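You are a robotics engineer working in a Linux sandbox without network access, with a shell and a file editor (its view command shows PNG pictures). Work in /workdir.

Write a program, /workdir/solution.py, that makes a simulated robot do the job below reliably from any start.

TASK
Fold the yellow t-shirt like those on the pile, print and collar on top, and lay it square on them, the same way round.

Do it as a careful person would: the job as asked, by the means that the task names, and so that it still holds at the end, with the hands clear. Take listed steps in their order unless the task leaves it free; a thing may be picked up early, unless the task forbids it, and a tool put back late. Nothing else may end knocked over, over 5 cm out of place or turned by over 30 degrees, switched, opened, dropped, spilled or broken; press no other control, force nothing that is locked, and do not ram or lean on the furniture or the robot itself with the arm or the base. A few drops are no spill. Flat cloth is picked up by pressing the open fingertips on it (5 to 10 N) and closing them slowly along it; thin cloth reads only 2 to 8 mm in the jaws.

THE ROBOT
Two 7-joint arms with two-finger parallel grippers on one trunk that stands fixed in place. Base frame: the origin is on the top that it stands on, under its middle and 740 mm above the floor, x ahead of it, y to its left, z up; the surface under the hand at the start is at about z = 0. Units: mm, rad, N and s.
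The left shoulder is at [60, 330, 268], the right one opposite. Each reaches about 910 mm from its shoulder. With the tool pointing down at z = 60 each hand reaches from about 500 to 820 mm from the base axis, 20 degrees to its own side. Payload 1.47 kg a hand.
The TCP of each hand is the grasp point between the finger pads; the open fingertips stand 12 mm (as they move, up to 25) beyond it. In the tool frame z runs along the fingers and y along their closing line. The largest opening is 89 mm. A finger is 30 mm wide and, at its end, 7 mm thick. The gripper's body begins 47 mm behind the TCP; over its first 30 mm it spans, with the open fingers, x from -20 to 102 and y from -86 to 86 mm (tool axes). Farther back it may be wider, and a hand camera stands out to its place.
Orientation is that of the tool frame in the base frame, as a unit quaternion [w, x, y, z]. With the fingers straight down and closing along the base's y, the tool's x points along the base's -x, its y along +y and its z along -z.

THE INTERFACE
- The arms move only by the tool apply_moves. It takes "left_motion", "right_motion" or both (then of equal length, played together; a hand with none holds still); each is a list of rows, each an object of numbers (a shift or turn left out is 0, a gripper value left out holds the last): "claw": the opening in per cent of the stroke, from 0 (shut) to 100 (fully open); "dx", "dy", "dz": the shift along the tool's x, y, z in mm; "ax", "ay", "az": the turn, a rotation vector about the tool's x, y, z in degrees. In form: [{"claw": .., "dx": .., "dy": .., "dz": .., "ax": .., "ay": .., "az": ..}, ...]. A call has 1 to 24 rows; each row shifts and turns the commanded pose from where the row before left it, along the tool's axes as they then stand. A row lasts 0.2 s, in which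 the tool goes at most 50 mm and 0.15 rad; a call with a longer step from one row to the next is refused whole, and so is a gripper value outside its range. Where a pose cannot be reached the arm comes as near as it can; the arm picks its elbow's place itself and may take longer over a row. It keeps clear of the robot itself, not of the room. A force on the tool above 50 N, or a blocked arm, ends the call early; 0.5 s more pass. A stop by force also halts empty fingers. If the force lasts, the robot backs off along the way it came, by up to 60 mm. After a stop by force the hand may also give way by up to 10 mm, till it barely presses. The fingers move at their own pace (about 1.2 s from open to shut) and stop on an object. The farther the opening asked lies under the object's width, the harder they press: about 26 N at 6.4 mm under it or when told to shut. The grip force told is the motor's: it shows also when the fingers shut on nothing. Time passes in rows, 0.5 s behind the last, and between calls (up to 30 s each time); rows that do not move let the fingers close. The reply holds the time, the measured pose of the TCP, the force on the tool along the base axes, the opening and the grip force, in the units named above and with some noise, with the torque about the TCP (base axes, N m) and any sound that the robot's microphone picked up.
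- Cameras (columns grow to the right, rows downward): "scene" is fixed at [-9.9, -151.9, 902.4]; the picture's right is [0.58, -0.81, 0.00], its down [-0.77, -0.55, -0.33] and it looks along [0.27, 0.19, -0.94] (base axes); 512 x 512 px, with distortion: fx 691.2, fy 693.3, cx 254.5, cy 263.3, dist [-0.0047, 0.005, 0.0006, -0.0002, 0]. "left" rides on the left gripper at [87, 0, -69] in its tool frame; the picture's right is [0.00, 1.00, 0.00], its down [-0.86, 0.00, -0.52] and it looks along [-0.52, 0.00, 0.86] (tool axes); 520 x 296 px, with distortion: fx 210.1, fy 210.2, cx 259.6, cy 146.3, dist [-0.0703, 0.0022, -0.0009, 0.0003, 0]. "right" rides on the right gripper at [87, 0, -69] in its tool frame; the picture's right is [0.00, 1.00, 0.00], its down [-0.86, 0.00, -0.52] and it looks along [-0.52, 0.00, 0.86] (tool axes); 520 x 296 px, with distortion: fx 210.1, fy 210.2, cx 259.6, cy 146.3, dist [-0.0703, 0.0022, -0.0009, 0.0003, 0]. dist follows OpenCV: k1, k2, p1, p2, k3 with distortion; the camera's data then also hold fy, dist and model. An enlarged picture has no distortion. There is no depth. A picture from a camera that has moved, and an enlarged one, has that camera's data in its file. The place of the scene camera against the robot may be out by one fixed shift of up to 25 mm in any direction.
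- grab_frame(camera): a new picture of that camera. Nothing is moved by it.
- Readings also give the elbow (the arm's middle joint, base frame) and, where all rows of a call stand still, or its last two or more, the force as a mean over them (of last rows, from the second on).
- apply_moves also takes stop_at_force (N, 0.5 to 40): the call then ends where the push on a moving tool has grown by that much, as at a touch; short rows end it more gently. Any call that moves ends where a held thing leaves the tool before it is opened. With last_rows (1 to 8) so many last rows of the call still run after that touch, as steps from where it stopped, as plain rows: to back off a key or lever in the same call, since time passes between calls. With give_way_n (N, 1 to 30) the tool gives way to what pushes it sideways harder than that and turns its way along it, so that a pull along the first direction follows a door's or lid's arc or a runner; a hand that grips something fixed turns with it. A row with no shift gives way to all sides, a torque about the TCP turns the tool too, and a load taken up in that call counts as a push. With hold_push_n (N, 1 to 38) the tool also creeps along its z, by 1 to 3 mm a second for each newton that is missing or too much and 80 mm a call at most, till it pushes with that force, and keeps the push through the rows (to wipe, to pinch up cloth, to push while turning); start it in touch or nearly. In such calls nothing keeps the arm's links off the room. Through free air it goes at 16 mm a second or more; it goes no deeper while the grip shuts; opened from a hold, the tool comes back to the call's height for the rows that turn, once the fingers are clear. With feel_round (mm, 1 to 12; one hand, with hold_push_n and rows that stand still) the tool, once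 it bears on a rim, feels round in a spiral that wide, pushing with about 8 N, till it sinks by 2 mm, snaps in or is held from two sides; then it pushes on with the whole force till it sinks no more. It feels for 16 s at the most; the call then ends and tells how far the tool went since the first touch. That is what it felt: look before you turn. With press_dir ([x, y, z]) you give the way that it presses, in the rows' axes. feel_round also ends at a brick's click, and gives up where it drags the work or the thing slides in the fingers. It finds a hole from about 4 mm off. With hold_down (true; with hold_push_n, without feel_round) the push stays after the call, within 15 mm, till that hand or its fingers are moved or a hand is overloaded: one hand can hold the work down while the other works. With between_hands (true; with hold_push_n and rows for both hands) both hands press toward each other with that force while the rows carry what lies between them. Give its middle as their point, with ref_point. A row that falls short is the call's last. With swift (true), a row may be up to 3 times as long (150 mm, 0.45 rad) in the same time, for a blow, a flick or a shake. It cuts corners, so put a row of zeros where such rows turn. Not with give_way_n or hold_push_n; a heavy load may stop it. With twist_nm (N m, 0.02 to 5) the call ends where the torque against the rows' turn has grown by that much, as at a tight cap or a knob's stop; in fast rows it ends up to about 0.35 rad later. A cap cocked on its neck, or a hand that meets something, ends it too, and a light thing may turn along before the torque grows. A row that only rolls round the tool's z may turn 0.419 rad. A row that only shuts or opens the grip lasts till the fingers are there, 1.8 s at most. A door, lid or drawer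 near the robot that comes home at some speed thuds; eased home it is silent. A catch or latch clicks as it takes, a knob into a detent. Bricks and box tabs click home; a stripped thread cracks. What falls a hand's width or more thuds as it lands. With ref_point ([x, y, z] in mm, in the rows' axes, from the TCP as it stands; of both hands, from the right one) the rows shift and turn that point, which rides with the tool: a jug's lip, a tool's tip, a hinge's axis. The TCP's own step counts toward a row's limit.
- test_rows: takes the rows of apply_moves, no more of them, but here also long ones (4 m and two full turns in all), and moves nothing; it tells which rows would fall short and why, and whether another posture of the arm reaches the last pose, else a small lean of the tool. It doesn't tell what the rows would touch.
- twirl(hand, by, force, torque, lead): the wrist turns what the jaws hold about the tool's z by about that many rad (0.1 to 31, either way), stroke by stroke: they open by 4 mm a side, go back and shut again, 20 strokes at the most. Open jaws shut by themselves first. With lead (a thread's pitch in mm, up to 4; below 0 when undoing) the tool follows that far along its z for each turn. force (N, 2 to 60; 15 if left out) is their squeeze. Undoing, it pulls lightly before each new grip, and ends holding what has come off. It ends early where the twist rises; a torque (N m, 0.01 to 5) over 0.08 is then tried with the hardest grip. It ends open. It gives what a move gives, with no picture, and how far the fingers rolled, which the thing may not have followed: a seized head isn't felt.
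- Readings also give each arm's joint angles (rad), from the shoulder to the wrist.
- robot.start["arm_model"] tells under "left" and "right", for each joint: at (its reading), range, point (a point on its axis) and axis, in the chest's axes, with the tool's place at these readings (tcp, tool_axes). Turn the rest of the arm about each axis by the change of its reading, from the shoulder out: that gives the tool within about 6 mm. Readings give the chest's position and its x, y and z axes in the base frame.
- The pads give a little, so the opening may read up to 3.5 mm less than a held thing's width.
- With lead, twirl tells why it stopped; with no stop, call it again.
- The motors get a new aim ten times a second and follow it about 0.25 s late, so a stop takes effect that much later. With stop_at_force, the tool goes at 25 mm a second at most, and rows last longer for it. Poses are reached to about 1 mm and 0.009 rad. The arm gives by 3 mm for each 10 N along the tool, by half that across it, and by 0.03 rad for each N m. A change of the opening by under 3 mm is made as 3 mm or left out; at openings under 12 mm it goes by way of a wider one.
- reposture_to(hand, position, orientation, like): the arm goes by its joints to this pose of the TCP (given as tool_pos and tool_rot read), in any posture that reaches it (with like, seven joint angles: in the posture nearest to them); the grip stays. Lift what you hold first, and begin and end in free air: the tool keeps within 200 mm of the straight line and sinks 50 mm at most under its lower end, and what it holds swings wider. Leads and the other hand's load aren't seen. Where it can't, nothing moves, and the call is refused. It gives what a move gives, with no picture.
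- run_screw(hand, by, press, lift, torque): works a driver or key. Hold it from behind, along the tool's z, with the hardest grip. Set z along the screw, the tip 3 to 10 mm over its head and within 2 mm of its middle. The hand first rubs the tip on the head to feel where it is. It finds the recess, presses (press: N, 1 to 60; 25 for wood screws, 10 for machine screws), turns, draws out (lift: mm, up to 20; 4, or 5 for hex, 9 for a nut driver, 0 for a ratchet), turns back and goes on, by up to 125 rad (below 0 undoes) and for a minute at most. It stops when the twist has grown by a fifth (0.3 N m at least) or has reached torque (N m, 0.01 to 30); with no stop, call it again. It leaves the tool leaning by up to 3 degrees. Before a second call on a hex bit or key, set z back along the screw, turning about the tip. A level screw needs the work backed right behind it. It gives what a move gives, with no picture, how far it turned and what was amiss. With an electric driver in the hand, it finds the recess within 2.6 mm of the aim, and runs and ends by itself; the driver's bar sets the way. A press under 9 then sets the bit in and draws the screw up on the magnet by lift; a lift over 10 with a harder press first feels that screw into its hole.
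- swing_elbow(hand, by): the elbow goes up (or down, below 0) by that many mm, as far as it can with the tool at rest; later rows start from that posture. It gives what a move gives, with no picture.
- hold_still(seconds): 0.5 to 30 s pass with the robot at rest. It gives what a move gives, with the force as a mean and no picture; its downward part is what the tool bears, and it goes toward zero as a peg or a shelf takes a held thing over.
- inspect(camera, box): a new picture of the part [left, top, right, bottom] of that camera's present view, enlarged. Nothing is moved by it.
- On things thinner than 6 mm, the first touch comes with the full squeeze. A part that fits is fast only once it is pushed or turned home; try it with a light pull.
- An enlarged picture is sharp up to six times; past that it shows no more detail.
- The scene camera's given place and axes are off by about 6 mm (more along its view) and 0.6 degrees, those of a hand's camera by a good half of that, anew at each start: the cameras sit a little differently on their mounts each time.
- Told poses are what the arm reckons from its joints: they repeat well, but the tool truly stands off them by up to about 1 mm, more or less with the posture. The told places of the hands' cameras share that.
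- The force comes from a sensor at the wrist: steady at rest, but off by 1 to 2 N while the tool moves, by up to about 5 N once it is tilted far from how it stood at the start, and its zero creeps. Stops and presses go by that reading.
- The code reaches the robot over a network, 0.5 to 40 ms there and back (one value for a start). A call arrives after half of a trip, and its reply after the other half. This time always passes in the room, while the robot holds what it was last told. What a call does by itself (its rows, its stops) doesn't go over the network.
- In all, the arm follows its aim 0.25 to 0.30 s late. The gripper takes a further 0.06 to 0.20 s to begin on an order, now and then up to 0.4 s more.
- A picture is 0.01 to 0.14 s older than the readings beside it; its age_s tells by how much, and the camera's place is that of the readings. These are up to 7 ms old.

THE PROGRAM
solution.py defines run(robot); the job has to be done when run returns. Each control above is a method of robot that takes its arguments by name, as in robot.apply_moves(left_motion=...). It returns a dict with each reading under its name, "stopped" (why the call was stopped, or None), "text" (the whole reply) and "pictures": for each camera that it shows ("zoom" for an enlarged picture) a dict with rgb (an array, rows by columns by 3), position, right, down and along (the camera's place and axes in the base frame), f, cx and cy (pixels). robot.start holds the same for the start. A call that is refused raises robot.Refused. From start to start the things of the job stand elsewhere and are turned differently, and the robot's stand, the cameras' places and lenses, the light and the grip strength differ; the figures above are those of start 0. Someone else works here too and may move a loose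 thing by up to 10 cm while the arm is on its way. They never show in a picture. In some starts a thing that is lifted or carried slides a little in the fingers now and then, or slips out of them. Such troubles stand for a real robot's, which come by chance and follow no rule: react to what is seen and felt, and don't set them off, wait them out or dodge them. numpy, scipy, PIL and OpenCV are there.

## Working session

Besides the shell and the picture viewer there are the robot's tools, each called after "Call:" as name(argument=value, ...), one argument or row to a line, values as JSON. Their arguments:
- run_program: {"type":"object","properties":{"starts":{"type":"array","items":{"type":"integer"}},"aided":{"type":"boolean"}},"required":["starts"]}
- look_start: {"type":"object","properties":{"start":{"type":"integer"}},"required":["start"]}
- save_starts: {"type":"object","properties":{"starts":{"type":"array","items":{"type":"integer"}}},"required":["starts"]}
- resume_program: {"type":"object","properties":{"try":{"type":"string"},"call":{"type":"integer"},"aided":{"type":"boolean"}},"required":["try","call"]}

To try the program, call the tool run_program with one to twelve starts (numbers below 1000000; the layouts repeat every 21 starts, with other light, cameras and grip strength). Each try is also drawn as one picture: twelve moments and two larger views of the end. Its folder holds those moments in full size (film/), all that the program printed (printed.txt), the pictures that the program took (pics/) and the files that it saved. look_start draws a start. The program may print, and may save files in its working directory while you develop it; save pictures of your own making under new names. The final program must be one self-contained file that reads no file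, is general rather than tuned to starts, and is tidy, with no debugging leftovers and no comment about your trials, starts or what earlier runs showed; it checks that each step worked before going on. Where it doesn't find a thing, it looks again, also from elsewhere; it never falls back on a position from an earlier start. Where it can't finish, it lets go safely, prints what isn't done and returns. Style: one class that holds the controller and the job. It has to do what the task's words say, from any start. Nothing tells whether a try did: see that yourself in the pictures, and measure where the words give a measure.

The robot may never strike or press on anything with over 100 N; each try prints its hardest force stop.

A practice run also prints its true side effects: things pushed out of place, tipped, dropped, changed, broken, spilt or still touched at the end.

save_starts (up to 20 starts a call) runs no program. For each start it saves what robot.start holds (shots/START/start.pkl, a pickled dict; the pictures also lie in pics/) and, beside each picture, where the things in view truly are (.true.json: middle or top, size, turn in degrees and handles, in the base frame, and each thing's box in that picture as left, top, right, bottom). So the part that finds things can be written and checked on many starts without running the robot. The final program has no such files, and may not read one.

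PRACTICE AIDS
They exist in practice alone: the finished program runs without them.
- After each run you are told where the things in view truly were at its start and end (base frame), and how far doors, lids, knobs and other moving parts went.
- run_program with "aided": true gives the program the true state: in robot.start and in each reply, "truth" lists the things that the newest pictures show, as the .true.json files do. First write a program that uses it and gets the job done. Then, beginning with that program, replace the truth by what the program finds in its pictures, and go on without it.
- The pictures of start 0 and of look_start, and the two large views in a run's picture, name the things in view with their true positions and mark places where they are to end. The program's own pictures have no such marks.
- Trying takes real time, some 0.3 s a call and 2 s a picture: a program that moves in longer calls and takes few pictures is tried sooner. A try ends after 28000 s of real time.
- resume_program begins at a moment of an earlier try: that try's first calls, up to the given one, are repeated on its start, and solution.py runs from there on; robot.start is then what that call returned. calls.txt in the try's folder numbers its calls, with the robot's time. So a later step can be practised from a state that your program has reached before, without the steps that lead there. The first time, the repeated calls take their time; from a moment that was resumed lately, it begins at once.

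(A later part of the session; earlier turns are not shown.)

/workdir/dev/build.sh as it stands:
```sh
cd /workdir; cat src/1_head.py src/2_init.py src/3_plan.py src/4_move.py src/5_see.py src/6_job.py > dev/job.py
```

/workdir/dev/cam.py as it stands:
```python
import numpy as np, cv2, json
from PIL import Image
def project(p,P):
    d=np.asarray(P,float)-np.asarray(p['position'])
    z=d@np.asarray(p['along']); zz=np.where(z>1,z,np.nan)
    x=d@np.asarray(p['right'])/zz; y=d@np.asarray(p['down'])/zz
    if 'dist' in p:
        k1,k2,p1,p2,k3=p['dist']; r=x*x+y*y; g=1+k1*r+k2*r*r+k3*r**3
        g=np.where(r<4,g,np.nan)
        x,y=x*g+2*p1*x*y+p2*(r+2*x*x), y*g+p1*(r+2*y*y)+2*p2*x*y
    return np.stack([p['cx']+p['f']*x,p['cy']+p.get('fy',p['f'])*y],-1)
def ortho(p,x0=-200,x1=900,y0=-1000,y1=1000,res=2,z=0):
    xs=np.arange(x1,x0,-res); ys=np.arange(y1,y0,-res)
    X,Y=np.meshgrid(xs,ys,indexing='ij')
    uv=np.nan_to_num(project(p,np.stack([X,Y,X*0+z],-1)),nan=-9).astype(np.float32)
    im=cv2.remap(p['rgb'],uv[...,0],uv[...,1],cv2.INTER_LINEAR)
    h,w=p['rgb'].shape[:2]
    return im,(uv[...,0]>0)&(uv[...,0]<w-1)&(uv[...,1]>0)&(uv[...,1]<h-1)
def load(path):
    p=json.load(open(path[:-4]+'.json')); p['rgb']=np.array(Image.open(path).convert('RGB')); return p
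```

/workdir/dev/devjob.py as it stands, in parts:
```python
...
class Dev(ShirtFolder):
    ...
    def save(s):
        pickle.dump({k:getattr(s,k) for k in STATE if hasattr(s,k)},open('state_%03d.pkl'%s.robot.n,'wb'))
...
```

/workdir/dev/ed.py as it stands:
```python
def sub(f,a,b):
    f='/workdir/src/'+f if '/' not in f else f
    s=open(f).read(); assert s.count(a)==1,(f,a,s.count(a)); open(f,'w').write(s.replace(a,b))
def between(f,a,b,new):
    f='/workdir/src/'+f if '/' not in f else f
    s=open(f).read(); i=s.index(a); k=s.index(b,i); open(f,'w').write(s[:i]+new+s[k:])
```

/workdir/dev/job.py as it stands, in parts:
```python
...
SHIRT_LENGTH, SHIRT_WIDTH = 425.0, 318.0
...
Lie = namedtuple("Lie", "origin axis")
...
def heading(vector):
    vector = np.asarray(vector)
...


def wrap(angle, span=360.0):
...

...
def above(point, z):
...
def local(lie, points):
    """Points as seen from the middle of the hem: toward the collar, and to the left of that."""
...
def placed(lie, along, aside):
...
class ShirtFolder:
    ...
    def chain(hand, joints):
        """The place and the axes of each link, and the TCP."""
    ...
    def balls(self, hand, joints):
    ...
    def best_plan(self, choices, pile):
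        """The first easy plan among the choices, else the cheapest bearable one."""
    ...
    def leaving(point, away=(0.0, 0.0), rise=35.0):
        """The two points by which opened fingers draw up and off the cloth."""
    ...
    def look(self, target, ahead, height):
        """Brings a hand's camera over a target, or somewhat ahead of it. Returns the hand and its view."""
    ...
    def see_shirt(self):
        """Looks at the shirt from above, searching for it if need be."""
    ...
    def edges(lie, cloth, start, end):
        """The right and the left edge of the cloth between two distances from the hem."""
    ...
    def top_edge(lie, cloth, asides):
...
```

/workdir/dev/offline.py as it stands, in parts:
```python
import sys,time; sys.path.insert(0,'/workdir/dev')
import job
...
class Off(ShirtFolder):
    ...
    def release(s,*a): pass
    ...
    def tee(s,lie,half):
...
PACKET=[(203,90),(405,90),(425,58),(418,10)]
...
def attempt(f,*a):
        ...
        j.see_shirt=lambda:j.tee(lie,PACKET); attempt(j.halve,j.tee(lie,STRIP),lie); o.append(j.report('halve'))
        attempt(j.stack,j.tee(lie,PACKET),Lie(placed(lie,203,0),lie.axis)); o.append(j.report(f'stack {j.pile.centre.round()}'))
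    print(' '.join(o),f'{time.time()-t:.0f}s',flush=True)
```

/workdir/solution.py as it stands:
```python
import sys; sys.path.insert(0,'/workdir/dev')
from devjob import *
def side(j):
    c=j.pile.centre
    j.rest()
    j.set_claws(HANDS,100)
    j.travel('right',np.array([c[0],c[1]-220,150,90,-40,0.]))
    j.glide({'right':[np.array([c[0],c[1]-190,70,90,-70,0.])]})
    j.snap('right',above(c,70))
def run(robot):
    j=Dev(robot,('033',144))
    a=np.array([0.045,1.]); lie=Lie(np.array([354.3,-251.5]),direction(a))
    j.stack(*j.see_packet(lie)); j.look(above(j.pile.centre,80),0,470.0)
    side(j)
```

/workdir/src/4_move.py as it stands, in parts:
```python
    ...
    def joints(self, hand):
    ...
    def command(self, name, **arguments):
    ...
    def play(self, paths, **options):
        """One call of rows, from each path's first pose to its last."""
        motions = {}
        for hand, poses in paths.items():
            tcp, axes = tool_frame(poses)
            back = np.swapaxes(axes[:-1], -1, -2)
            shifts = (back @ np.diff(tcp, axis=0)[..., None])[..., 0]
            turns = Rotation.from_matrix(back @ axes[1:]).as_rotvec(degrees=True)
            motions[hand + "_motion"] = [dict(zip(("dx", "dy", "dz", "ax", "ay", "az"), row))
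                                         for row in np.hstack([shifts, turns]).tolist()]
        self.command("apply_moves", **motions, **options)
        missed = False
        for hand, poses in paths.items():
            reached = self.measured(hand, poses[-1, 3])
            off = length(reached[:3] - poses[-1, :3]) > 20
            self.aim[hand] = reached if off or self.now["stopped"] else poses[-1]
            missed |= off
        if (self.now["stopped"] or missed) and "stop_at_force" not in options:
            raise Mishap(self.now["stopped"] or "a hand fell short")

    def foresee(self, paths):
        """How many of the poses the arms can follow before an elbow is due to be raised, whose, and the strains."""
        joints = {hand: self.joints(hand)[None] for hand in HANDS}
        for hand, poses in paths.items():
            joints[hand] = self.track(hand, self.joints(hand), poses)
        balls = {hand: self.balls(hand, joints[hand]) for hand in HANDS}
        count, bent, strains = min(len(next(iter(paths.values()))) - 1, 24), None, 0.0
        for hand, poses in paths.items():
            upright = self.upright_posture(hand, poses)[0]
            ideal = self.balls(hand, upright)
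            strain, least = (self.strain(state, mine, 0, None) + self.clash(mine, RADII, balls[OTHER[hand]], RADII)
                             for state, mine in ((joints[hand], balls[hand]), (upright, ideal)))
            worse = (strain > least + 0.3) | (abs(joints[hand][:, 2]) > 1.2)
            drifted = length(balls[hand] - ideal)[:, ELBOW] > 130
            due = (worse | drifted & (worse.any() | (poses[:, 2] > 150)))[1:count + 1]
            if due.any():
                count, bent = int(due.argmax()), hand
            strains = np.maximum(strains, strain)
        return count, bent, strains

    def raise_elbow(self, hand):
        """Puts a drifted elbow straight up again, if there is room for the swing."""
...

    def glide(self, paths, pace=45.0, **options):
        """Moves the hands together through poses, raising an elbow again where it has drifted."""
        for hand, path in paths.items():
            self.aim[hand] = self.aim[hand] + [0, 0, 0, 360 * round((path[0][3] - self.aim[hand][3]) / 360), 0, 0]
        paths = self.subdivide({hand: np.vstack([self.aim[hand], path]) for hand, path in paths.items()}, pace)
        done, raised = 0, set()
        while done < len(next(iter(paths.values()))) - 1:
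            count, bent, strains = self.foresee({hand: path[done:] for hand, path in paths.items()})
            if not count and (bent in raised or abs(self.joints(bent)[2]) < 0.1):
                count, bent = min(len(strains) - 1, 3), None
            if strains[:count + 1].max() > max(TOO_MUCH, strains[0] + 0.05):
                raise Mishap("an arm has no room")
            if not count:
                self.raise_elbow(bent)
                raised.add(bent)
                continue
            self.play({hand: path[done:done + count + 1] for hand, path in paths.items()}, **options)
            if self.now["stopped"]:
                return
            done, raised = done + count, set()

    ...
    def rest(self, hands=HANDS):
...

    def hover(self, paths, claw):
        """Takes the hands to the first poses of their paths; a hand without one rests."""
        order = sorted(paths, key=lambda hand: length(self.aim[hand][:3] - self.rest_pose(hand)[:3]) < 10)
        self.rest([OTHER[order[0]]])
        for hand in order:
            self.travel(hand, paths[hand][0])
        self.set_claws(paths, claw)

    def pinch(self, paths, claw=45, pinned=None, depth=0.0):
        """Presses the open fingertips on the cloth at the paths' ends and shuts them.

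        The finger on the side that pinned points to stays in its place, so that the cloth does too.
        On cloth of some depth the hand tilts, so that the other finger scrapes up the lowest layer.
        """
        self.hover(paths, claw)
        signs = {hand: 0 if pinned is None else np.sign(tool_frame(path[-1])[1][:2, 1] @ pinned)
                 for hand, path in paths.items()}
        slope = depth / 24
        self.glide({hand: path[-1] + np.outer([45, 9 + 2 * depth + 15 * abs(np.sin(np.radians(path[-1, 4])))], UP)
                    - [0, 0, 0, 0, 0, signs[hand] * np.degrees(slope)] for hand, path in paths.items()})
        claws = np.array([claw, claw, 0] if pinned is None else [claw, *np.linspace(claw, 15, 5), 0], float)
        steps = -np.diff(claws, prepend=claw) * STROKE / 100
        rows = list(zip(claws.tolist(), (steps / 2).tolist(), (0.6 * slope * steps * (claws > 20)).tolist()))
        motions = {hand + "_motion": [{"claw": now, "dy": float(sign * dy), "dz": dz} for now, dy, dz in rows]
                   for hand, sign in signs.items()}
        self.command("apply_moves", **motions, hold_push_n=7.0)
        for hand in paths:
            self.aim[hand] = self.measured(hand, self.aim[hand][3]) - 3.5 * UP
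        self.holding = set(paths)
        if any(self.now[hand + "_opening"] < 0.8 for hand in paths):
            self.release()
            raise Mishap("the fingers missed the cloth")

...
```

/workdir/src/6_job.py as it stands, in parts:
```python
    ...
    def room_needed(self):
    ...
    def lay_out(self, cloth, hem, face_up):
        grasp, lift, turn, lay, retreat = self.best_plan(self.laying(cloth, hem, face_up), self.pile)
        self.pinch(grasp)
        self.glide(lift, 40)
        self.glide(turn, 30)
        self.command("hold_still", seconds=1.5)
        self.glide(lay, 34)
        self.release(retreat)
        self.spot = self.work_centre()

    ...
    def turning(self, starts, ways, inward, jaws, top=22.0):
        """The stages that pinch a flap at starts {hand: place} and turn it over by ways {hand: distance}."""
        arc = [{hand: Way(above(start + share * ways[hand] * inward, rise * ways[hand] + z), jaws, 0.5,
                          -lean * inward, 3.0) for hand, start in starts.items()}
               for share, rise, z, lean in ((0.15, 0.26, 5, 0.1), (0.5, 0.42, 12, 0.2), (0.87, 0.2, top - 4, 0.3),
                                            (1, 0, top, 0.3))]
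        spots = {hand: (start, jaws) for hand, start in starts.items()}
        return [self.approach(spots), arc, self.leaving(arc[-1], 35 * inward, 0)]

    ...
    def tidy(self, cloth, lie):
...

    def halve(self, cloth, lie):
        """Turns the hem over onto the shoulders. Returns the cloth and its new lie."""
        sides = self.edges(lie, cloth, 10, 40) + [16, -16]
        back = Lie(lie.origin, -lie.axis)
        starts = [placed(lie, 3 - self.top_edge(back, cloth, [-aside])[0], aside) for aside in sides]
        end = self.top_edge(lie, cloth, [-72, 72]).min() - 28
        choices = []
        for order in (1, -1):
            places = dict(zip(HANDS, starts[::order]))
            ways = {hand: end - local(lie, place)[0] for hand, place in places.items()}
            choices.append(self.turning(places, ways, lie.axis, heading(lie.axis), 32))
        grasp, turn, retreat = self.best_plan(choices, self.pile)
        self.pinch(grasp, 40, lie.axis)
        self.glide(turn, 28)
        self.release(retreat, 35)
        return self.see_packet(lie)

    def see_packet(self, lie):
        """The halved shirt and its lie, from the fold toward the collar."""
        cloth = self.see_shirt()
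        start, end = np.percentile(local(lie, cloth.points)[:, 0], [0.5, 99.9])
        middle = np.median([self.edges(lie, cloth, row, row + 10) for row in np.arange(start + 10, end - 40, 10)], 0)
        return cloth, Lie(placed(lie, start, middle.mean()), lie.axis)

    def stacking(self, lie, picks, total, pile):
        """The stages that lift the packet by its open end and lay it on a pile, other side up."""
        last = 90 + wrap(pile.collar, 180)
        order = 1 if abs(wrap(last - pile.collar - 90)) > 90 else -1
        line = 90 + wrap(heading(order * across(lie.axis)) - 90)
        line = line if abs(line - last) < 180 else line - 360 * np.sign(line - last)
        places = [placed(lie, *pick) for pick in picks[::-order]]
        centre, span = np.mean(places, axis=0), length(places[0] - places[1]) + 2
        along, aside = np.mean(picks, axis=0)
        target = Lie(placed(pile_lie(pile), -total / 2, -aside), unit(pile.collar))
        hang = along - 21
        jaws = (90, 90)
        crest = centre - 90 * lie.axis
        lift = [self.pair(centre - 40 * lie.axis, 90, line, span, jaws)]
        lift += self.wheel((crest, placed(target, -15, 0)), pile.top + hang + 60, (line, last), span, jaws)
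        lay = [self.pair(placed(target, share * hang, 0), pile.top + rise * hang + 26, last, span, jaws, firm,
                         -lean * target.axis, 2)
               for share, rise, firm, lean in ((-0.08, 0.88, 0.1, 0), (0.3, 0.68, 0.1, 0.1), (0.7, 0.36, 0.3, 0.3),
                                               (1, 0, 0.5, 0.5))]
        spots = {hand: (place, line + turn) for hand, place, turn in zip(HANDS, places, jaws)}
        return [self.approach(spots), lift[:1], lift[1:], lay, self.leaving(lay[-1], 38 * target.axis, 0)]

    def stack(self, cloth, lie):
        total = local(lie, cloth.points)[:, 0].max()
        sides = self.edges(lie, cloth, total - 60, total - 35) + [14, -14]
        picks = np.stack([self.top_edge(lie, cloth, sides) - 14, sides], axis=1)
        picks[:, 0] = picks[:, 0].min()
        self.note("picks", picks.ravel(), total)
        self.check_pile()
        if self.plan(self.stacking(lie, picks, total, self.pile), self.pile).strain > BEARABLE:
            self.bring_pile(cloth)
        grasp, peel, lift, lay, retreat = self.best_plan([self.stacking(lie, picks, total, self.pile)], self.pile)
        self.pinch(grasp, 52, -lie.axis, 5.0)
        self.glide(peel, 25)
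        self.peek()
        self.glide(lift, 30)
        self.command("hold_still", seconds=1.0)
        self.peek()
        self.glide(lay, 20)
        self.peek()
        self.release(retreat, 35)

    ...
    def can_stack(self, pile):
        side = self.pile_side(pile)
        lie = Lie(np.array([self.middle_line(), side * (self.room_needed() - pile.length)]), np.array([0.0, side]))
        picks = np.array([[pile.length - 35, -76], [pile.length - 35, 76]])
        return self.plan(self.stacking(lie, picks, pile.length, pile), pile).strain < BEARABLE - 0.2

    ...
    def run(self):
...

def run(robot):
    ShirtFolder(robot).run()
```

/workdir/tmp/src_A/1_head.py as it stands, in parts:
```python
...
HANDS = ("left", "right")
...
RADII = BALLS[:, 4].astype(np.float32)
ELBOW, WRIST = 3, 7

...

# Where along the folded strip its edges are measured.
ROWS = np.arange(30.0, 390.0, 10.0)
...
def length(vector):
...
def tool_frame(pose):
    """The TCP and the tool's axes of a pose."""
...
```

```bash
cd /workdir; cat runs/035_start4/log.txt | cut -c1-200 | tail -9; grep -A12 -B1 hold_push runs/035_start4/moves.txt | cut -c1-260 | sed 's/ e\[[^]]*\]//g; s/apply_moves//; s/_motion//g'; ls runs/035_start4/pics/*.png; python3 dev/sheet.py last 'pics/*[tt].png' 3 520; cp tmp/a.png tmp/b.png; python3 dev/result.py 035
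```

```text
[14s t=279 c150] > check_pile
[19s t=282 c153]   true [[404, 135, 9], [339, 150, 8], [346, 58, 26], [440, 37, 24]] neck [384.0, 161.0, 2.0] 0.28
[19s t=282 c153]   pile Pile(centre=array([348.4, 314.3]), collar=np.float64(-178.78112483024597), length=np.float64(213.11673050646817), width=np.float64(179.50731572999882), top=np.float64(52.745056
[20s t=282 c153]   plan 11/0.02
[21s t=282 c153]   plan 11/0.02
[21s t=282 c153] > pinch 52 [-0. -1.] 5.0
[64s t=293 c158]   grip [4.8, 6.0]
[285s t=320 c178]   true [[271, 274, 77], [304, 351, 85], [377, 336, 69], [400, 259, 85]] neck [289.0, 307.0, 72.0] 0.25
[296s t=328 c184]   true [[271, 274, 77], [304, 351, 85], [377, 336, 69], [400, 259, 85]] neck [289.0, 307.0, 72.0] 0.25
[35s t=290 c157]  {'left': 4, 'right': 4} l:[291, 143, 20, -3, 0, -12] F[0.1, 0.7, 0.3] o46.5 q3=-0.3 r:[446, 138, 22, -3, 11, -12] F[-0.8, 0.4, -0.3] o45.9 q3=0.0  
[64s t=293 c158]  {'left': 7, 'right': 7, 'hold_push_n': 7.0} l:[290, 118, 11, -3, 0, -12] F[-0.1, 1.3, 2.4] o4.8 q3=-0.3 r:[442, 110, 9, -3, 11, -12] F[-0.4, 0.1, 2.1] o6.0 q3=0.0  
[80s t=294 c159]  {'left': 4, 'right': 4} l:[287, 105, 93, -2, 0, 0] F[0.6, -0.2, 0.1] o4.8 q3=-0.0 r:[443, 97, 93, -2, 12, 0] F[-1.4, -0.4, -0.4] o4.8 q3=0.1  
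[134s t=300 c162]  {'left': 24, 'right': 24} l:[444, 364, 282, -78, 0, 0] F[0.2, 0.2, 0.0] o4.5 q3=-0.9 r:[476, 213, 281, -78, 12, 3] F[-0.5, 0.0, -0.6] o4.5 q3=-0.1  
[146s t=301 c163]  {'left': 3, 'right': 3} l:[471, 401, 281, -89, 0, 0] F[0.1, 0.1, -0.1] o4.5 q3=-1.0 r:[476, 243, 282, -88, 12, 12] F[-0.5, -0.3, 0.1] o4.5 q3=-0.2  
[157s t=302 c164] hold_still {'seconds': 1.0} l:[471, 401, 281, -89, 0, 0] F[0.0, -0.2, -0.1] o4.5 q3=-1.0 r:[476, 243, 281, -88, 12, 12] F[-0.5, -0.1, -0.8] o4.5 q3=-0.2  
[173s t=304 c167]  {'left': 3, 'right': 3} l:[469, 401, 228, -89, 0, 0] F[-0.1, 0.1, 0.2] o4.5 q3=-1.1 r:[474, 243, 227, -89, 12, 0] F[-0.8, -0.1, -0.8] o4.5 q3=-0.1  
[199s t=306 c168] reposture_to {'hand': 'left'} l:[471, 399, 224, -89, 0, 0] F[0.1, 0.1, 0.2] o4.5 q3=-0.0 r:[474, 243, 227, -89, 12, 0] F[-0.7, -0.1, -0.8] o4.5 q3=-0.1  
[239s t=309 c169]  {'left': 13, 'right': 13} l:[293, 396, 79, -89, -12, 0] F[0.5, 0.1, 0.5] o4.5 q3=-0.3 r:[295, 238, 82, -74, 0, 12] F[-0.1, 0.1, 0.0] o4.5 q3=-0.2  
[259s t=311 c172]  {'left': 3, 'right': 3} l:[293, 396, 79, -89, -12, 0] F[0.0, 0.5, 0.5] o31.5 q3=-0.3 r:[295, 238, 82, -74, 0, 12] F[-0.9, -0.2, -0.3] o31.5 q3=-0.2  
[273s t=313 c173]  {'left': 5, 'right': 5} l:[255, 394, 178, -89, -12, -12] F[0.1, 0.5, 0.7] o31.5 q3=-0.2 r:[257, 237, 182, -74, 0, 12] F[-0.5, -0.3, -0.2] o31.5 q3=-0.1  
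[276s t=315 c174] reposture_to {'hand': 'left'} l:[400, 440, 260, 0, 0, 0] F[-0.1, 0.3, 0.1] o31.5 q3=-0.0 r:[257, 237, 182, -74, 0, 12] F[-0.9, -0.2, -0.4] o31.5 q3=-0.1  
[280s t=318 c175] reposture_to {'hand': 'right'} l:[400, 440, 260, 0, 0, 0] F[-0.3, 0.4, 0.1] o31.5 q3=-0.0 r:[302, 268, 360, 45, -12, 0] F[-0.9, -0.3, -0.7] o31.5 q3=0.0  
[283s t=320 c176]  {'right': 1} l:[400, 440, 260, 0, 0, 0] F[-0.1, 0.3, 0.1] o31.5 q3=-0.0 r:[302, 268, 360, 45, -12, 0] F[-0.8, -0.4, -0.4] o88.8 q3=0.0  
runs/035_start4/pics/188_right.png
runs/035_start4/pics/189_zoom.png
runs/035_start4/pics/191_right.png
runs/035_start4/pics/192_zoom.png
runs/035_start4/pics/200_left.png
runs/035_start4/pics/201_right.png
runs/035_start4/pics/206_left.png
runs/035_start4/pics/207_right.png
runs/035_start4/pics/211_left.png
runs/035_start4/pics/212_right.png
runs/035_start4/pics/219_right.png
runs/035_start4/pics/220_zoom.png
runs/035_start4/pics/225_right.png
runs/035_start4/pics/226_zoom.png
```

View /workdir/tmp/a.png

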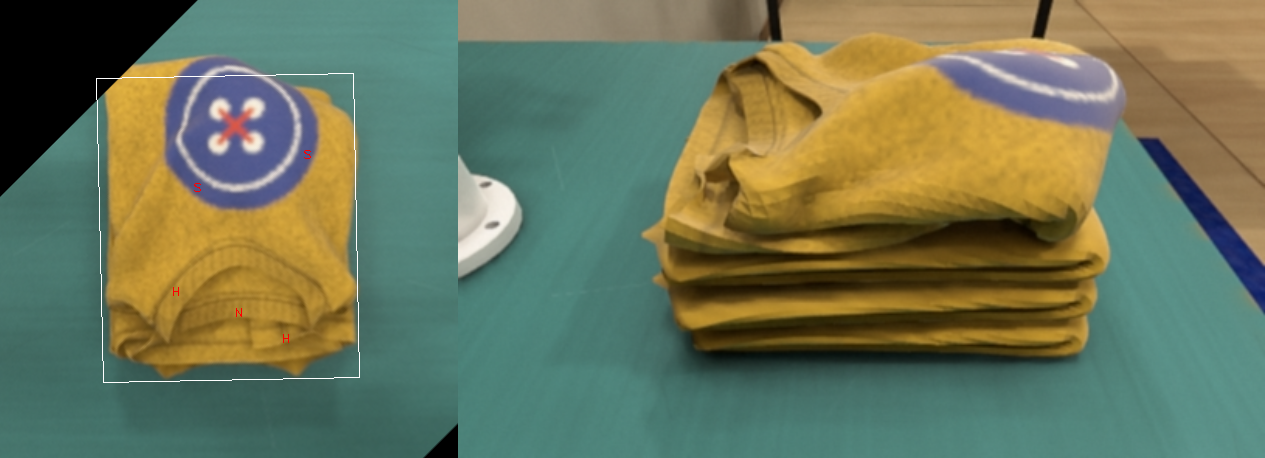

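View /workdir/tmp/b.png

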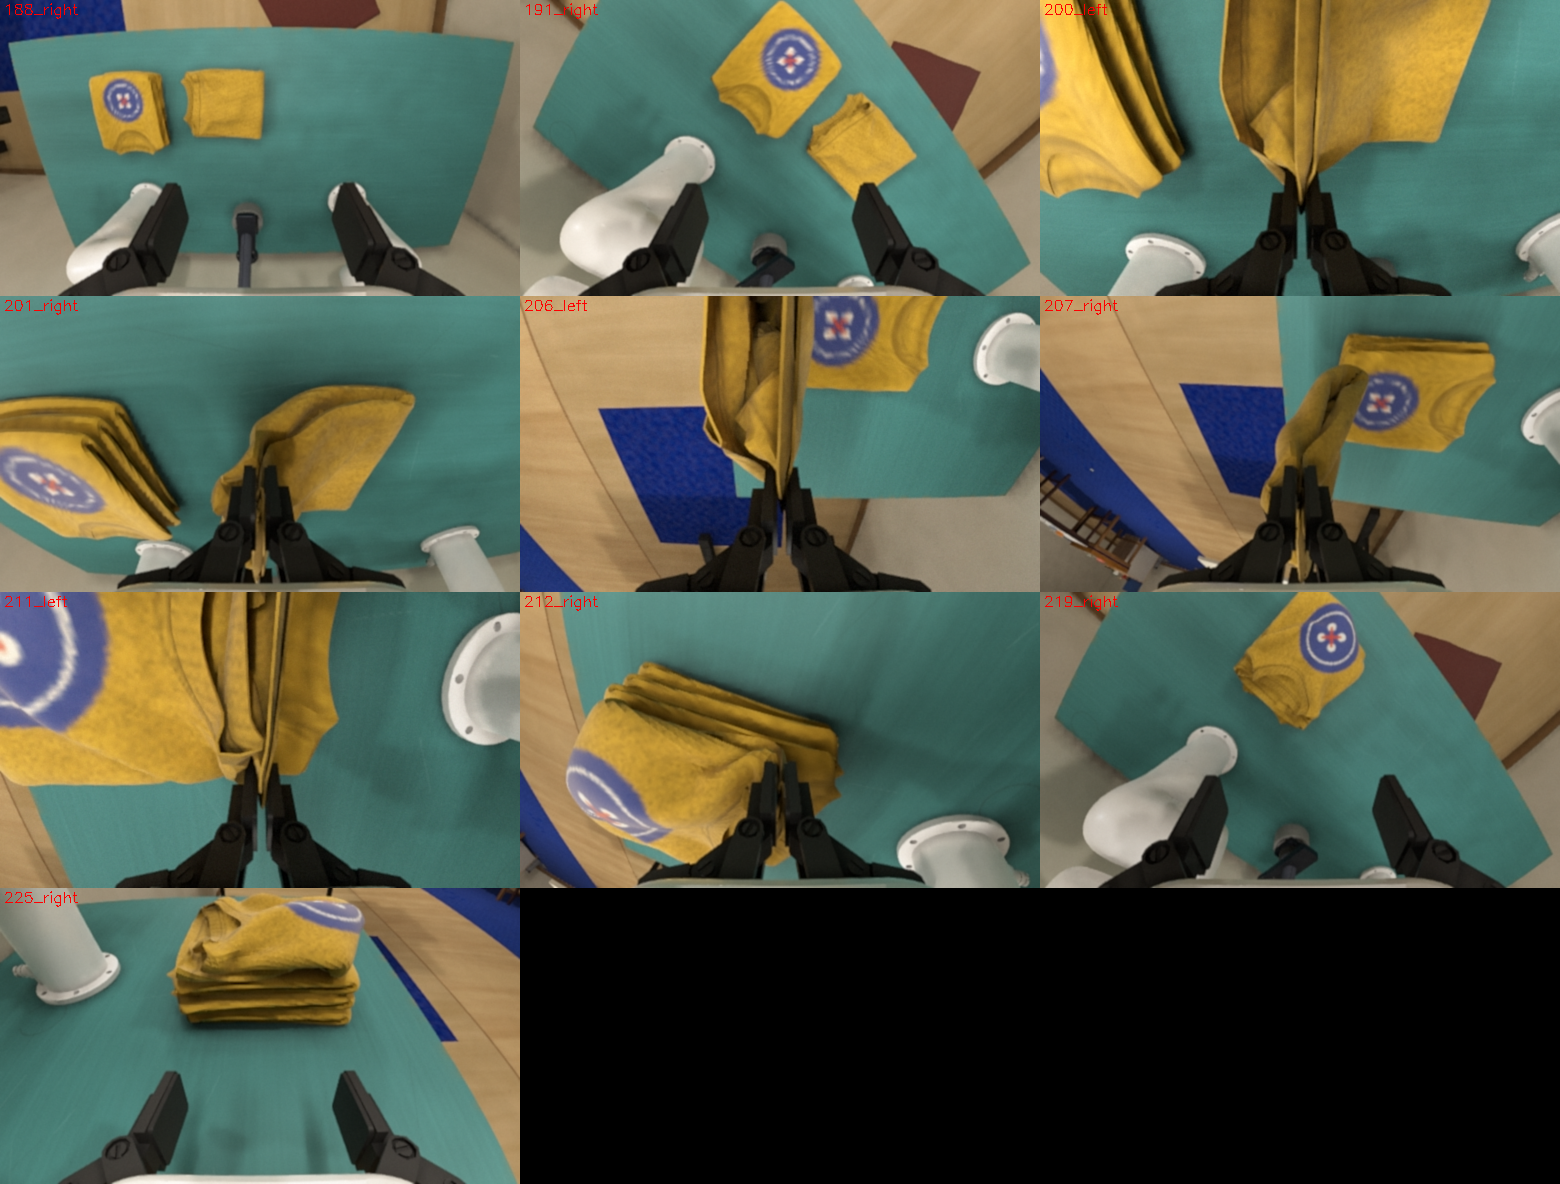

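```bash
cd /workdir; cat > tmp/e.py <<'E'
import sys; sys.path.insert(0,'/workdir/dev')
from ed import *
sub('4_move.py','''            drifted = length(balls[hand] - ideal)[:, ELBOW] > 130
''','''            drifted = length(self.chain(hand, (joints[hand] + upright) / 2)[2] - tool_frame(poses)[0]) > 14
''')
sub('1_head.py','ELBOW, WRIST = 3, 7','WRIST = 7')
sub('4_move.py','    def glide(','''    def settle(self, seconds):
        """Readies the arms for laying, and lets the hanging cloth come to rest."""
        for hand in HANDS:
            if abs(self.joints(hand)[2]) > 0.3:
                self.raise_elbow(hand)
        self.command("hold_still", seconds=seconds)

    def glide(''')
sub('6_job.py','self.command("hold_still", seconds=1.0)','self.settle(1.0)')
sub('6_job.py','self.command("hold_still", seconds=1.5)','self.settle(1.5)')
sub('/workdir/dev/offline.py',"    def hover(","    def settle(s,t): pass\n    def hover(")
sub('6_job.py','self.pinch(grasp, 52, -lie.axis, 5.0)','self.pinch(grasp, 46, -lie.axis, 2.6)')
sub('6_job.py','self.top_edge(lie, cloth, sides) - 14','self.top_edge(lie, cloth, sides) - 12')
sub('6_job.py','hang = along - 21','hang = along - 19')
E
python3 tmp/e.py; bash dev/build.sh; sed -i 's/F{q\[h+._wrist_force.\]}/F{q[h+'"'"'_wrist_force'"'"']} T{q[h+'"'"'_wrist_torque'"'"']}/' dev/devjob.py; grep -c _wrist_torque dev/devjob.py
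```

```text
1
```

Call:
resume_program(
  try="033_start4",
  call=144,
  aided=true,
)

```text
start 4: the program ran to its end; ended at 329 s after 41 calls; force stops 0; side effects: none; picture: runs/036_start4/film.png
truly, at the start (base frame, mm): yellow t-shirt middle [306.0, -7.0, 26.0], its own corners (two of the hem, then the upper outer ends) [[288.0, -4.0, 1.0], [331.0, -55.0, 1.0], [358.0, -87.0, 5.0], [229.0, 54.0, 1.0]], the middle of its top edge [326.0, -121.0, 1.0], 24% lying open; folded yellow t-shirt middle [351.0, 310.0, 52.0], turned 89.0 degrees; folded yellow t-shirt middle [344.0, 305.0, 31.0], turned 90.0 degrees; folded yellow t-shirt middle [351.0, 314.0, 10.0], turned 88.0 degrees
truly, at the end (base frame, mm): yellow t-shirt middle [365.0, 306.0, 80.0], its own corners (two of the hem, then the upper outer ends) [[271.0, 276.0, 71.0], [267.0, 345.0, 78.0], [377.0, 334.0, 68.0], [385.0, 241.0, 89.0]], the middle of its top edge [273.0, 295.0, 76.0], 25% lying open; folded yellow t-shirt middle [342.0, 311.0, 31.0], turned 92.0 degrees; folded yellow t-shirt middle [350.0, 317.0, 52.0], turned 91.0 degrees; folded yellow t-shirt middle [350.0, 315.0, 10.0], turned 88.0 degrees
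```

```bash
cd /workdir; grep -A10 -B1 hold_push runs/036_start4/moves.txt | cut -c1-300 | sed 's/ e\[[^]]*\]//g; s/apply_moves//; s/_motion//g'; python3 dev/sheet.py last 'pics/2[01]*[tt].png' 3 420; cp tmp/a.png tmp/b.png; python3 dev/result.py 036; python3 -c "
from PIL import Image
a,b=[Image.open('/workdir/tmp/%s.png'%n) for n in 'ab']; b=b.crop((0,0,b.width,478)); o=Image.new('RGB',(max(a.width,b.width),a.height+b.height)); o.paste(a,(0,0)); o.paste(b,(0,a.height)); o.save('/workdir/tmp/a.png')"
```

```text
[31s t=290 c157]  {'left': 4, 'right': 4} l:[290, 145, 14, -2, 0, -6] F[0.1, 0.6, 0.4] T[-0.1, 0.01, -0.02] o40.5 q3=-0.2 r:[446, 138, 17, -2, 12, -6] F[-0.9, 0.0, -0.1] T[0.0, -0.13, 0.0] o41.1 q3=0.0  
[52s t=292 c158]  {'left': 7, 'right': 7, 'hold_push_n': 7.0} l:[290, 124, 8, -3, 0, -7] F[0.5, 1.4, 3.1] T[-0.05, 0.03, 0.0] o5.1 q3=-0.1 r:[443, 118, 7, -2, 12, -6] F[-1.6, 1.7, 5.6] T[0.01, -0.1, 0.01] o6.0 q3=0.0  
[71s t=294 c159]  {'left': 4, 'right': 4} l:[288, 107, 93, -3, 0, 0] F[0.1, 0.1, -0.1] T[-0.06, -0.01, -0.01] o4.8 q3=0.0 r:[443, 97, 90, -3, 12, -1] F[-1.1, -0.1, -0.4] T[-0.01, -0.12, 0.03] o5.1 q3=0.1  
[162s t=298 c162]  {'left': 20, 'right': 20} l:[395, 300, 285, -60, 0, 0] F[-0.5, 0.7, -0.1] T[-0.13, -0.11, 0.05] o4.8 q3=-0.6 r:[476, 164, 281, -60, 12, 0] F[-0.8, -0.1, -0.6] T[0.07, -0.1, 0.05] o4.8 q3=-0.1  
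[188s t=300 c163] reposture_to {'hand': 'left'} l:[397, 299, 281, -60, 0, 0] F[0.5, 0.1, -0.1] T[-0.05, 0.07, 0.03] o4.8 q3=-0.0 r:[476, 164, 281, -60, 12, 0] F[-0.7, -0.2, -0.7] T[0.07, -0.09, 0.05] o4.8 q3=-0.0  
[216s t=302 c164]  {'left': 5, 'right': 5} l:[470, 400, 282, -89, 0, 0] F[-0.6, 0.4, 0.0] T[-0.1, -0.09, 0.02] o4.8 q3=-0.2 r:[475, 243, 281, -89, 11, 12] F[-0.3, 0.0, -1.4] T[0.06, -0.09, 0.04] o4.5 q3=-0.2  
[239s t=303 c165] hold_still {'seconds': 1.0} l:[470, 400, 282, -89, 0, 0] F[-0.2, 0.2, 0.0] T[-0.07, -0.04, 0.02] o4.8 q3=-0.2 r:[474, 243, 281, -89, 11, 12] F[-0.6, 0.1, -0.8] T[0.02, -0.08, 0.05] o4.5 q3=-0.2  
[327s t=307 c168]  {'left': 16, 'right': 16} l:[286, 395, 79, -89, -12, 0] F[0.3, 0.1, 0.7] T[-0.05, -0.01, 0.03] o4.8 q3=-0.5 r:[289, 237, 79, -74, 0, 12] F[0.3, 0.3, 0.8] T[0.03, -0.13, -0.06] o4.5 q3=-0.1  
[372s t=309 c171]  {'left': 3, 'right': 3} l:[286, 395, 79, -89, -12, 0] F[0.0, 0.3, 0.3] T[-0.05, 0.02, -0.01] o30.9 q3=-0.5 r:[290, 237, 78, -74, 0, 12] F[-0.8, -0.2, -0.1] T[-0.01, -0.12, -0.02] o31.2 q3=-0.1  
[392s t=310 c172]  {'left': 1, 'right': 1} l:[268, 395, 79, -89, -18, 0] F[0.4, 0.4, 0.0] T[-0.07, 0.05, -0.03] o30.9 q3=-0.6 r:[270, 237, 79, -74, 0, 12] F[-0.7, -0.2, -0.2] T[0.03, -0.12, -0.01] o31.5 q3=-0.1  
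[417s t=311 c173] reposture_to {'hand': 'left'} l:[267, 395, 79, -89, -18, 0] F[0.2, 0.4, -0.1] T[-0.07, 0.01, -0.02] o30.9 q3=-0.0 r:[270, 237, 78, -74, 0, 12] F[-0.8, -0.2, -0.2] T[0.03, -0.13, -0.01] o31.5 q3=-0.1  
[440s t=313 c174]  {'left': 4, 'right': 4} l:[248, 395, 179, -89, -12, -12] F[0.1, 0.6, 0.7] T[-0.08, -0.02, -0.02] o30.9 q3=0.1 r:[251, 237, 179, -74, 0, 12] F[-1.0, -0.2, -0.6] T[0.03, -0.17, -0.01] o31.5 q3=-0.1  
```

View /workdir/tmp/a.png

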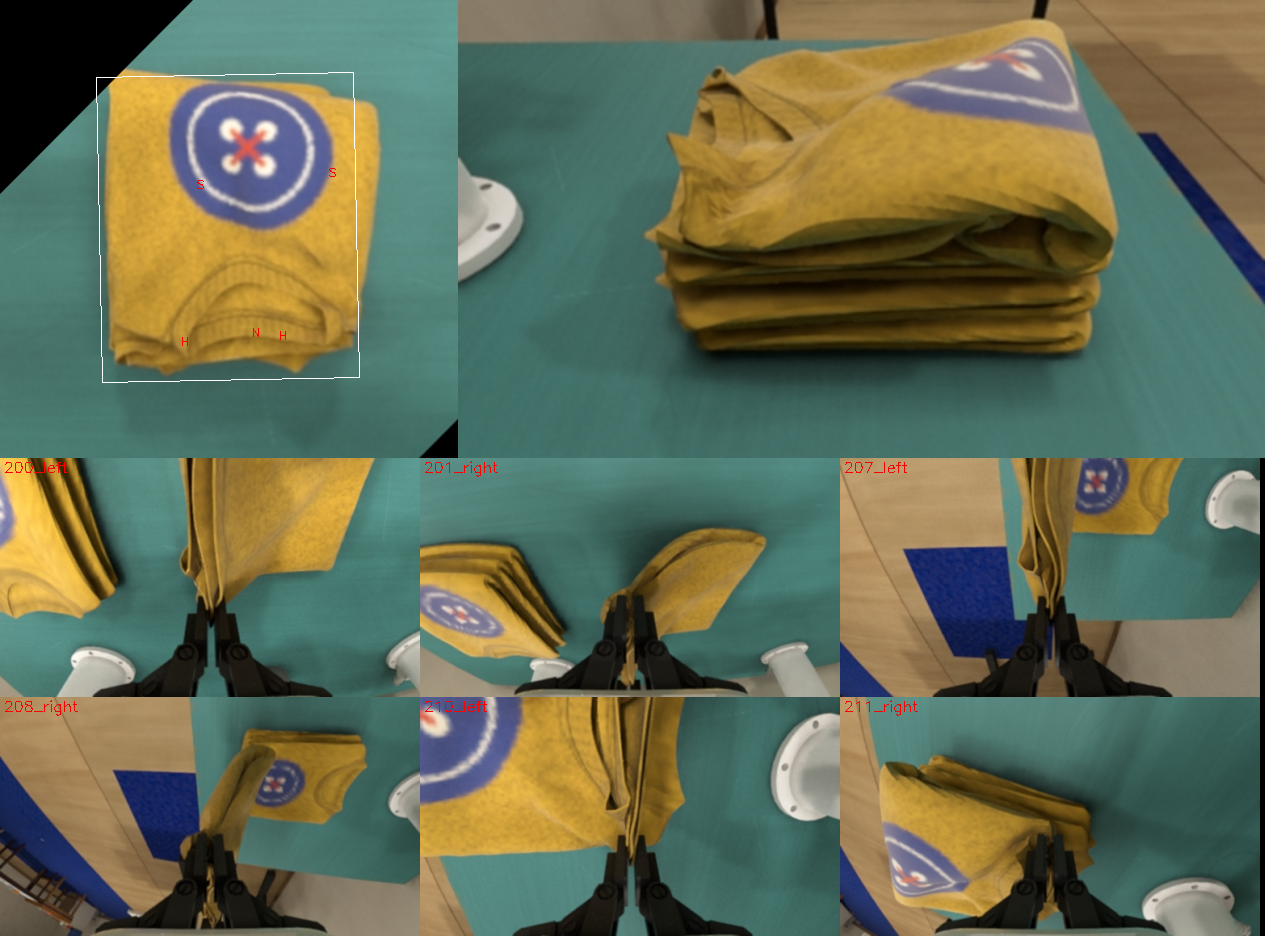

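```bash
cd /workdir; rm -rf tmp/src_T2; cp -r src tmp/src_T2; cat > tmp/e.py <<'E'
import sys; sys.path.insert(0,'/workdir/dev')
from ed import *
between('6_job.py','    def halve(','    def see_packet(','''    def halve(self, cloth, lie):
        """Turns the shoulders over onto the hem. Returns the cloth and its new lie."""
        sides = self.edges(lie, cloth, SHIRT_LENGTH - 60, SHIRT_LENGTH - 35) + [14, -14]
        starts = [placed(lie, along - 5, aside) for along, aside in zip(self.top_edge(lie, cloth, sides), sides)]
        choices = []
        for order in (1, -1):
            places = dict(zip(HANDS, starts[::order]))
            ways = {hand: local(lie, place)[0] - 18 for hand, place in places.items()}
            choices.append(self.turning(places, ways, -lie.axis, heading(lie.axis), 24))
        grasp, turn, retreat = self.best_plan(choices, self.pile)
        self.pinch(grasp, 40, -lie.axis, 1.3)
        self.glide(turn, 28)
        self.release(retreat, 35)
        return self.see_packet(Lie(lie.origin, -lie.axis))

''')
sub('6_job.py','self.leaving(arc[-1], 35 * inward, 0)','self.leaving(arc[-1], 45 * inward, 0)')
sub('6_job.py','and lay it on a pile, other side up."""','and lay it on a pile."""')
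sub('6_job.py','abs(wrap(last - pile.collar - 90)) > 90','abs(wrap(last - pile.collar - 90)) < 90')
sub('6_job.py','-total / 2, -aside)','-total / 2, aside)')
sub('6_job.py','38 * target.axis','48 * target.axis')
sub('6_job.py','''side * (self.room_needed() - pile.length)]), np.array([0.0, side]))''','''side * (self.room_needed() - pile.length)]), np.array([0.0, -side]))''')
sub('/workdir/dev/offline.py',"attempt(j.stack,j.tee(lie,PACKET),Lie(placed(lie,203,0),lie.axis))","l3=Lie(placed(lie,400,0),-lie.axis); attempt(j.stack,j.tee(l3,PACKET),Lie(placed(l3,203,0),l3.axis))")
E
python3 tmp/e.py; bash dev/build.sh; python3 dev/offline.py 4 & python3 dev/offline.py 0 15; wait
python3 - <<'E'
s=open('/workdir/solution.py').read()
s=s[:s.index('def run')]+'''def run(robot):
    j=Dev(robot,('031',130))
    cloth=j.see_shirt(); lie=Lie(np.array([359.6,-248.2]),np.array([0,1.]))
    cloth,lie=j.tidy(cloth,lie); j.stack(*j.halve(cloth,lie)); j.look(above(j.pile.centre,80),0,470.0)
    side(j)
'''
open('/workdir/solution.py','w').write(s)
E
```

```text
== 0 work [360.  -0.] trail:0/0.00 trail:0/0.00 trail:0/0.00 spread:1/0.00 spread2:2/0.08 spread2:2/0.08 lay:9/0.07 lay:9/0.07 
 flip:10/0.03 fold:5/0.04 fold:3/0.03 halve:10/0.01 stack [ 265. -425.]:22/0.44,22/0.44 12s
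== 4 work [360.   -48.98] trail:1/0.00 trail:1/0.00 trail:0/0.00 spread:1/0.00 spread2:1/0.01 spread2:2/0.02 lay:8/0.04 lay:7/0.04 
 flip:10/0.02 fold:7/0.16 fold:5/0.02 halve:22/0.38,11/0.08 stack [351. 310.]:15/0.05,15/0.05 13s
== 15 work [277.   0.] trail:1/0.00 trail:0/0.00 trail:0/0.00 spread:0/0.00 spread2:0/0.00 spread2:0/0.00 lay:10/0.07 lay:8/0.07 
 flip:11/0.01,19/0.48 fold:11/0.14 fold:6/0.02 halve:31/1.17,9/0.07 stack [290. 512.]:26/0.06,26/0.06 12s
```

Call:
resume_program(
  try="031_start4",
  call=130,
  aided=true,
)

```text
start 4: the program ran to its end; ended at 330 s after 53 calls; force stops 0; side effects: none; picture: runs/037_start4/film.png
truly, at the start (base frame, mm): yellow t-shirt middle [306.0, -7.0, 26.0], its own corners (two of the hem, then the upper outer ends) [[288.0, -4.0, 1.0], [331.0, -55.0, 1.0], [358.0, -87.0, 5.0], [229.0, 54.0, 1.0]], the middle of its top edge [326.0, -121.0, 1.0], 24% lying open; folded yellow t-shirt middle [351.0, 310.0, 52.0], turned 89.0 degrees; folded yellow t-shirt middle [344.0, 305.0, 31.0], turned 90.0 degrees; folded yellow t-shirt middle [351.0, 314.0, 10.0], turned 88.0 degrees
truly, at the end (base frame, mm): yellow t-shirt middle [386.0, 322.0, 70.0], its own corners (two of the hem, then the upper outer ends) [[259.0, 262.0, 76.0], [245.0, 318.0, 91.0], [348.0, 357.0, 71.0], [493.0, 316.0, 1.0]], the middle of its top edge [336.0, 397.0, 78.0], 33% lying open; folded yellow t-shirt middle [342.0, 311.0, 31.0], turned 92.0 degrees; folded yellow t-shirt middle [350.0, 317.0, 52.0], turned 91.0 degrees; folded yellow t-shirt middle [350.0, 315.0, 10.0], turned 88.0 degrees
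```

```bash
cd /workdir; cat > dev/brief.sh <<'E'
cut -c1-330 | sed 's/ e\[[^]]*\]//g; s/ T\[[^]]*\]//g; s/apply_moves//; s/_motion//g'
E
cat > dev/join.py <<'E'
import sys
from PIL import Image
ims=[Image.open('/workdir/tmp/%s.png'%n) for n in sys.argv[1:]]
o=Image.new('RGB',(max(i.width for i in ims),sum(i.height for i in ims))); y=0
for i in ims: o.paste(i,(0,y)); y+=i.height
o.save('/workdir/tmp/a.png')
E
grep -E "grip|picks|plan|bring" runs/037*/log.txt; python3 dev/snaps.py 037:s1..2 box=230,510,-320,20 res=0.7 z=15; cp tmp/a.png tmp/b.png; python3 dev/result.py 037; python3 dev/join.py a b
```

```text
[19s t=249 c136]   plan 16/0.18
[19s t=249 c136]   plan 8/0.03
[70s t=260 c141]   grip [3.9, 0.9]
[208s t=276 c149] picks [203.6 -72.5 203.6  80.3] 231.82072694224
[214s t=277 c152]   plan 15/0.10
[215s t=277 c152]   plan 15/0.10
[285s t=290 c157]   grip [5.1, 4.8]
```

View /workdir/tmp/a.png

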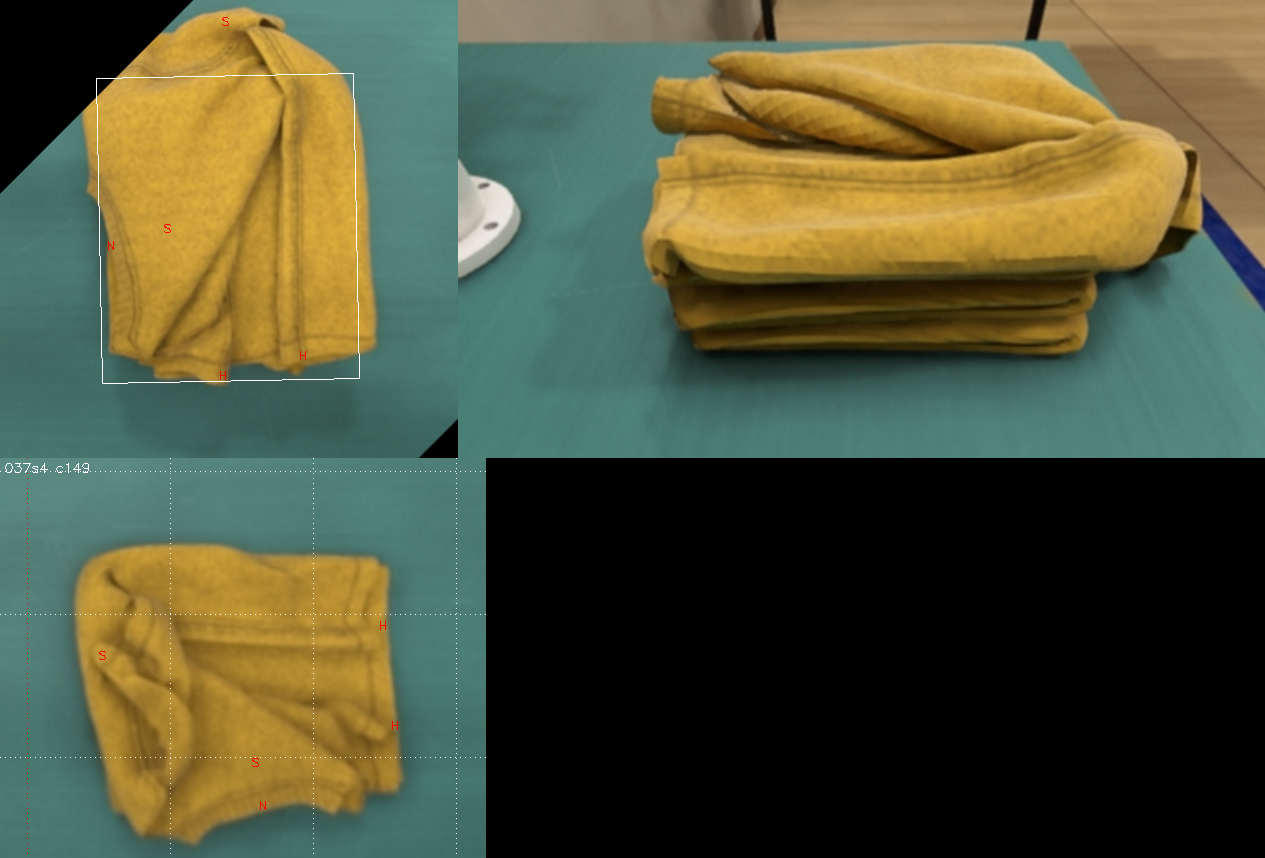

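```bash
cd /workdir; grep -A4 -B1 -m1 hold_push runs/037_start4/moves.txt | sh dev/brief.sh; cat > tmp/e.py <<'E'
import sys; sys.path.insert(0,'/workdir/dev')
from ed import *
sub('6_job.py','''        sides = self.edges(lie, cloth, SHIRT_LENGTH - 60, SHIRT_LENGTH - 35) + [14, -14]
        starts = [placed(lie, along - 5, aside) for along, aside in zip(self.top_edge(lie, cloth, sides), sides)]
''','''        starts = [placed(lie, *pick) for pick in self.shoulders(cloth, lie, 9)]
''')
sub('6_job.py','local(lie, place)[0] - 18','local(lie, place)[0] - 27')
sub('6_job.py','self.pinch(grasp, 40, -lie.axis, 1.3)','self.pinch(grasp, 42, -lie.axis)')
sub('6_job.py','''        sides = self.edges(lie, cloth, total - 60, total - 35) + [14, -14]
        picks = np.stack([self.top_edge(lie, cloth, sides) - 12, sides], axis=1)
        picks[:, 0] = picks[:, 0].min()
''','''        picks = self.shoulders(cloth, lie, 12)
''')
sub('6_job.py','    def halve(','''    def shoulders(self, cloth, lie, depth):
        """Where to pinch the two corners beside the collar, that far inside the edge."""
        total = local(lie, cloth.points)[:, 0].max()
        sides = self.edges(lie, cloth, total - 65, total - 40) + [15, -15]
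        return np.array([[self.top_edge(lie, cloth, sides).min() - depth, aside] for aside in sides])

    def halve(''')
sub('4_move.py','< 0.8 for hand','< THINNEST for hand')
sub('1_head.py','# Where along the folded','# Jaws that read less than this hold no cloth.\nTHINNEST = 1.4\n\n# Where along the folded')
E
python3 tmp/e.py; bash dev/build.sh
```

```text
[39s t=258 c140]  {'left': 3, 'right': 3} l:[291, 149, 12, 177, 0, 3] F[0.3, 0.0, 0.2] o35.7 q3=-0.2 r:[446, 159, 14, -2, 12, -3] F[-0.8, -0.2, -0.6] o36.0 q3=0.1  
[70s t=260 c141]  {'left': 7, 'right': 7, 'hold_push_n': 7.0} l:[291, 130, 4, 178, 0, 3] F[0.5, 2.1, 5.8] o3.9 q3=-0.1 r:[443, 142, 5, -2, 12, -3] F[-0.7, 1.1, 3.9] o0.9 q3=0.1  
[151s t=265 c142]  {'left': 21, 'right': 21} l:[272, -229, 24, 177, 0, -12] F[-0.1, 0.1, 0.3] o3.3 q3=0.2 r:[428, -238, 26, -3, 12, 24] F[-0.7, -0.6, -0.3] o0.9 q3=-0.1  
[177s t=267 c143]  {'left': 3, 'right': 3} l:[272, -229, 25, 177, 0, -12] F[-0.2, -0.1, 0.2] o31.2 q3=0.2 r:[428, -238, 26, -3, 12, 24] F[-1.0, -0.5, -0.3] o30.9 q3=-0.1  
[195s t=268 c144]  {'left': 4, 'right': 4} l:[270, -275, 124, 177, 0, 0] F[0.6, 0.3, 0.3] o31.2 q3=0.2 r:[426, -283, 126, 12, 12, 24] F[-0.8, -0.4, -0.5] o30.9 q3=-0.1  
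[199s t=271 c145] reposture_to {'hand': 'left'} l:[399, 441, 260, 0, 0, 0] F[0.2, 0.4, 0.1] o31.2 q3=-0.0 r:[426, -283, 126, 12, 12, 24] F[-0.6, -0.3, -0.5] o30.9 q3=-0.1  
```

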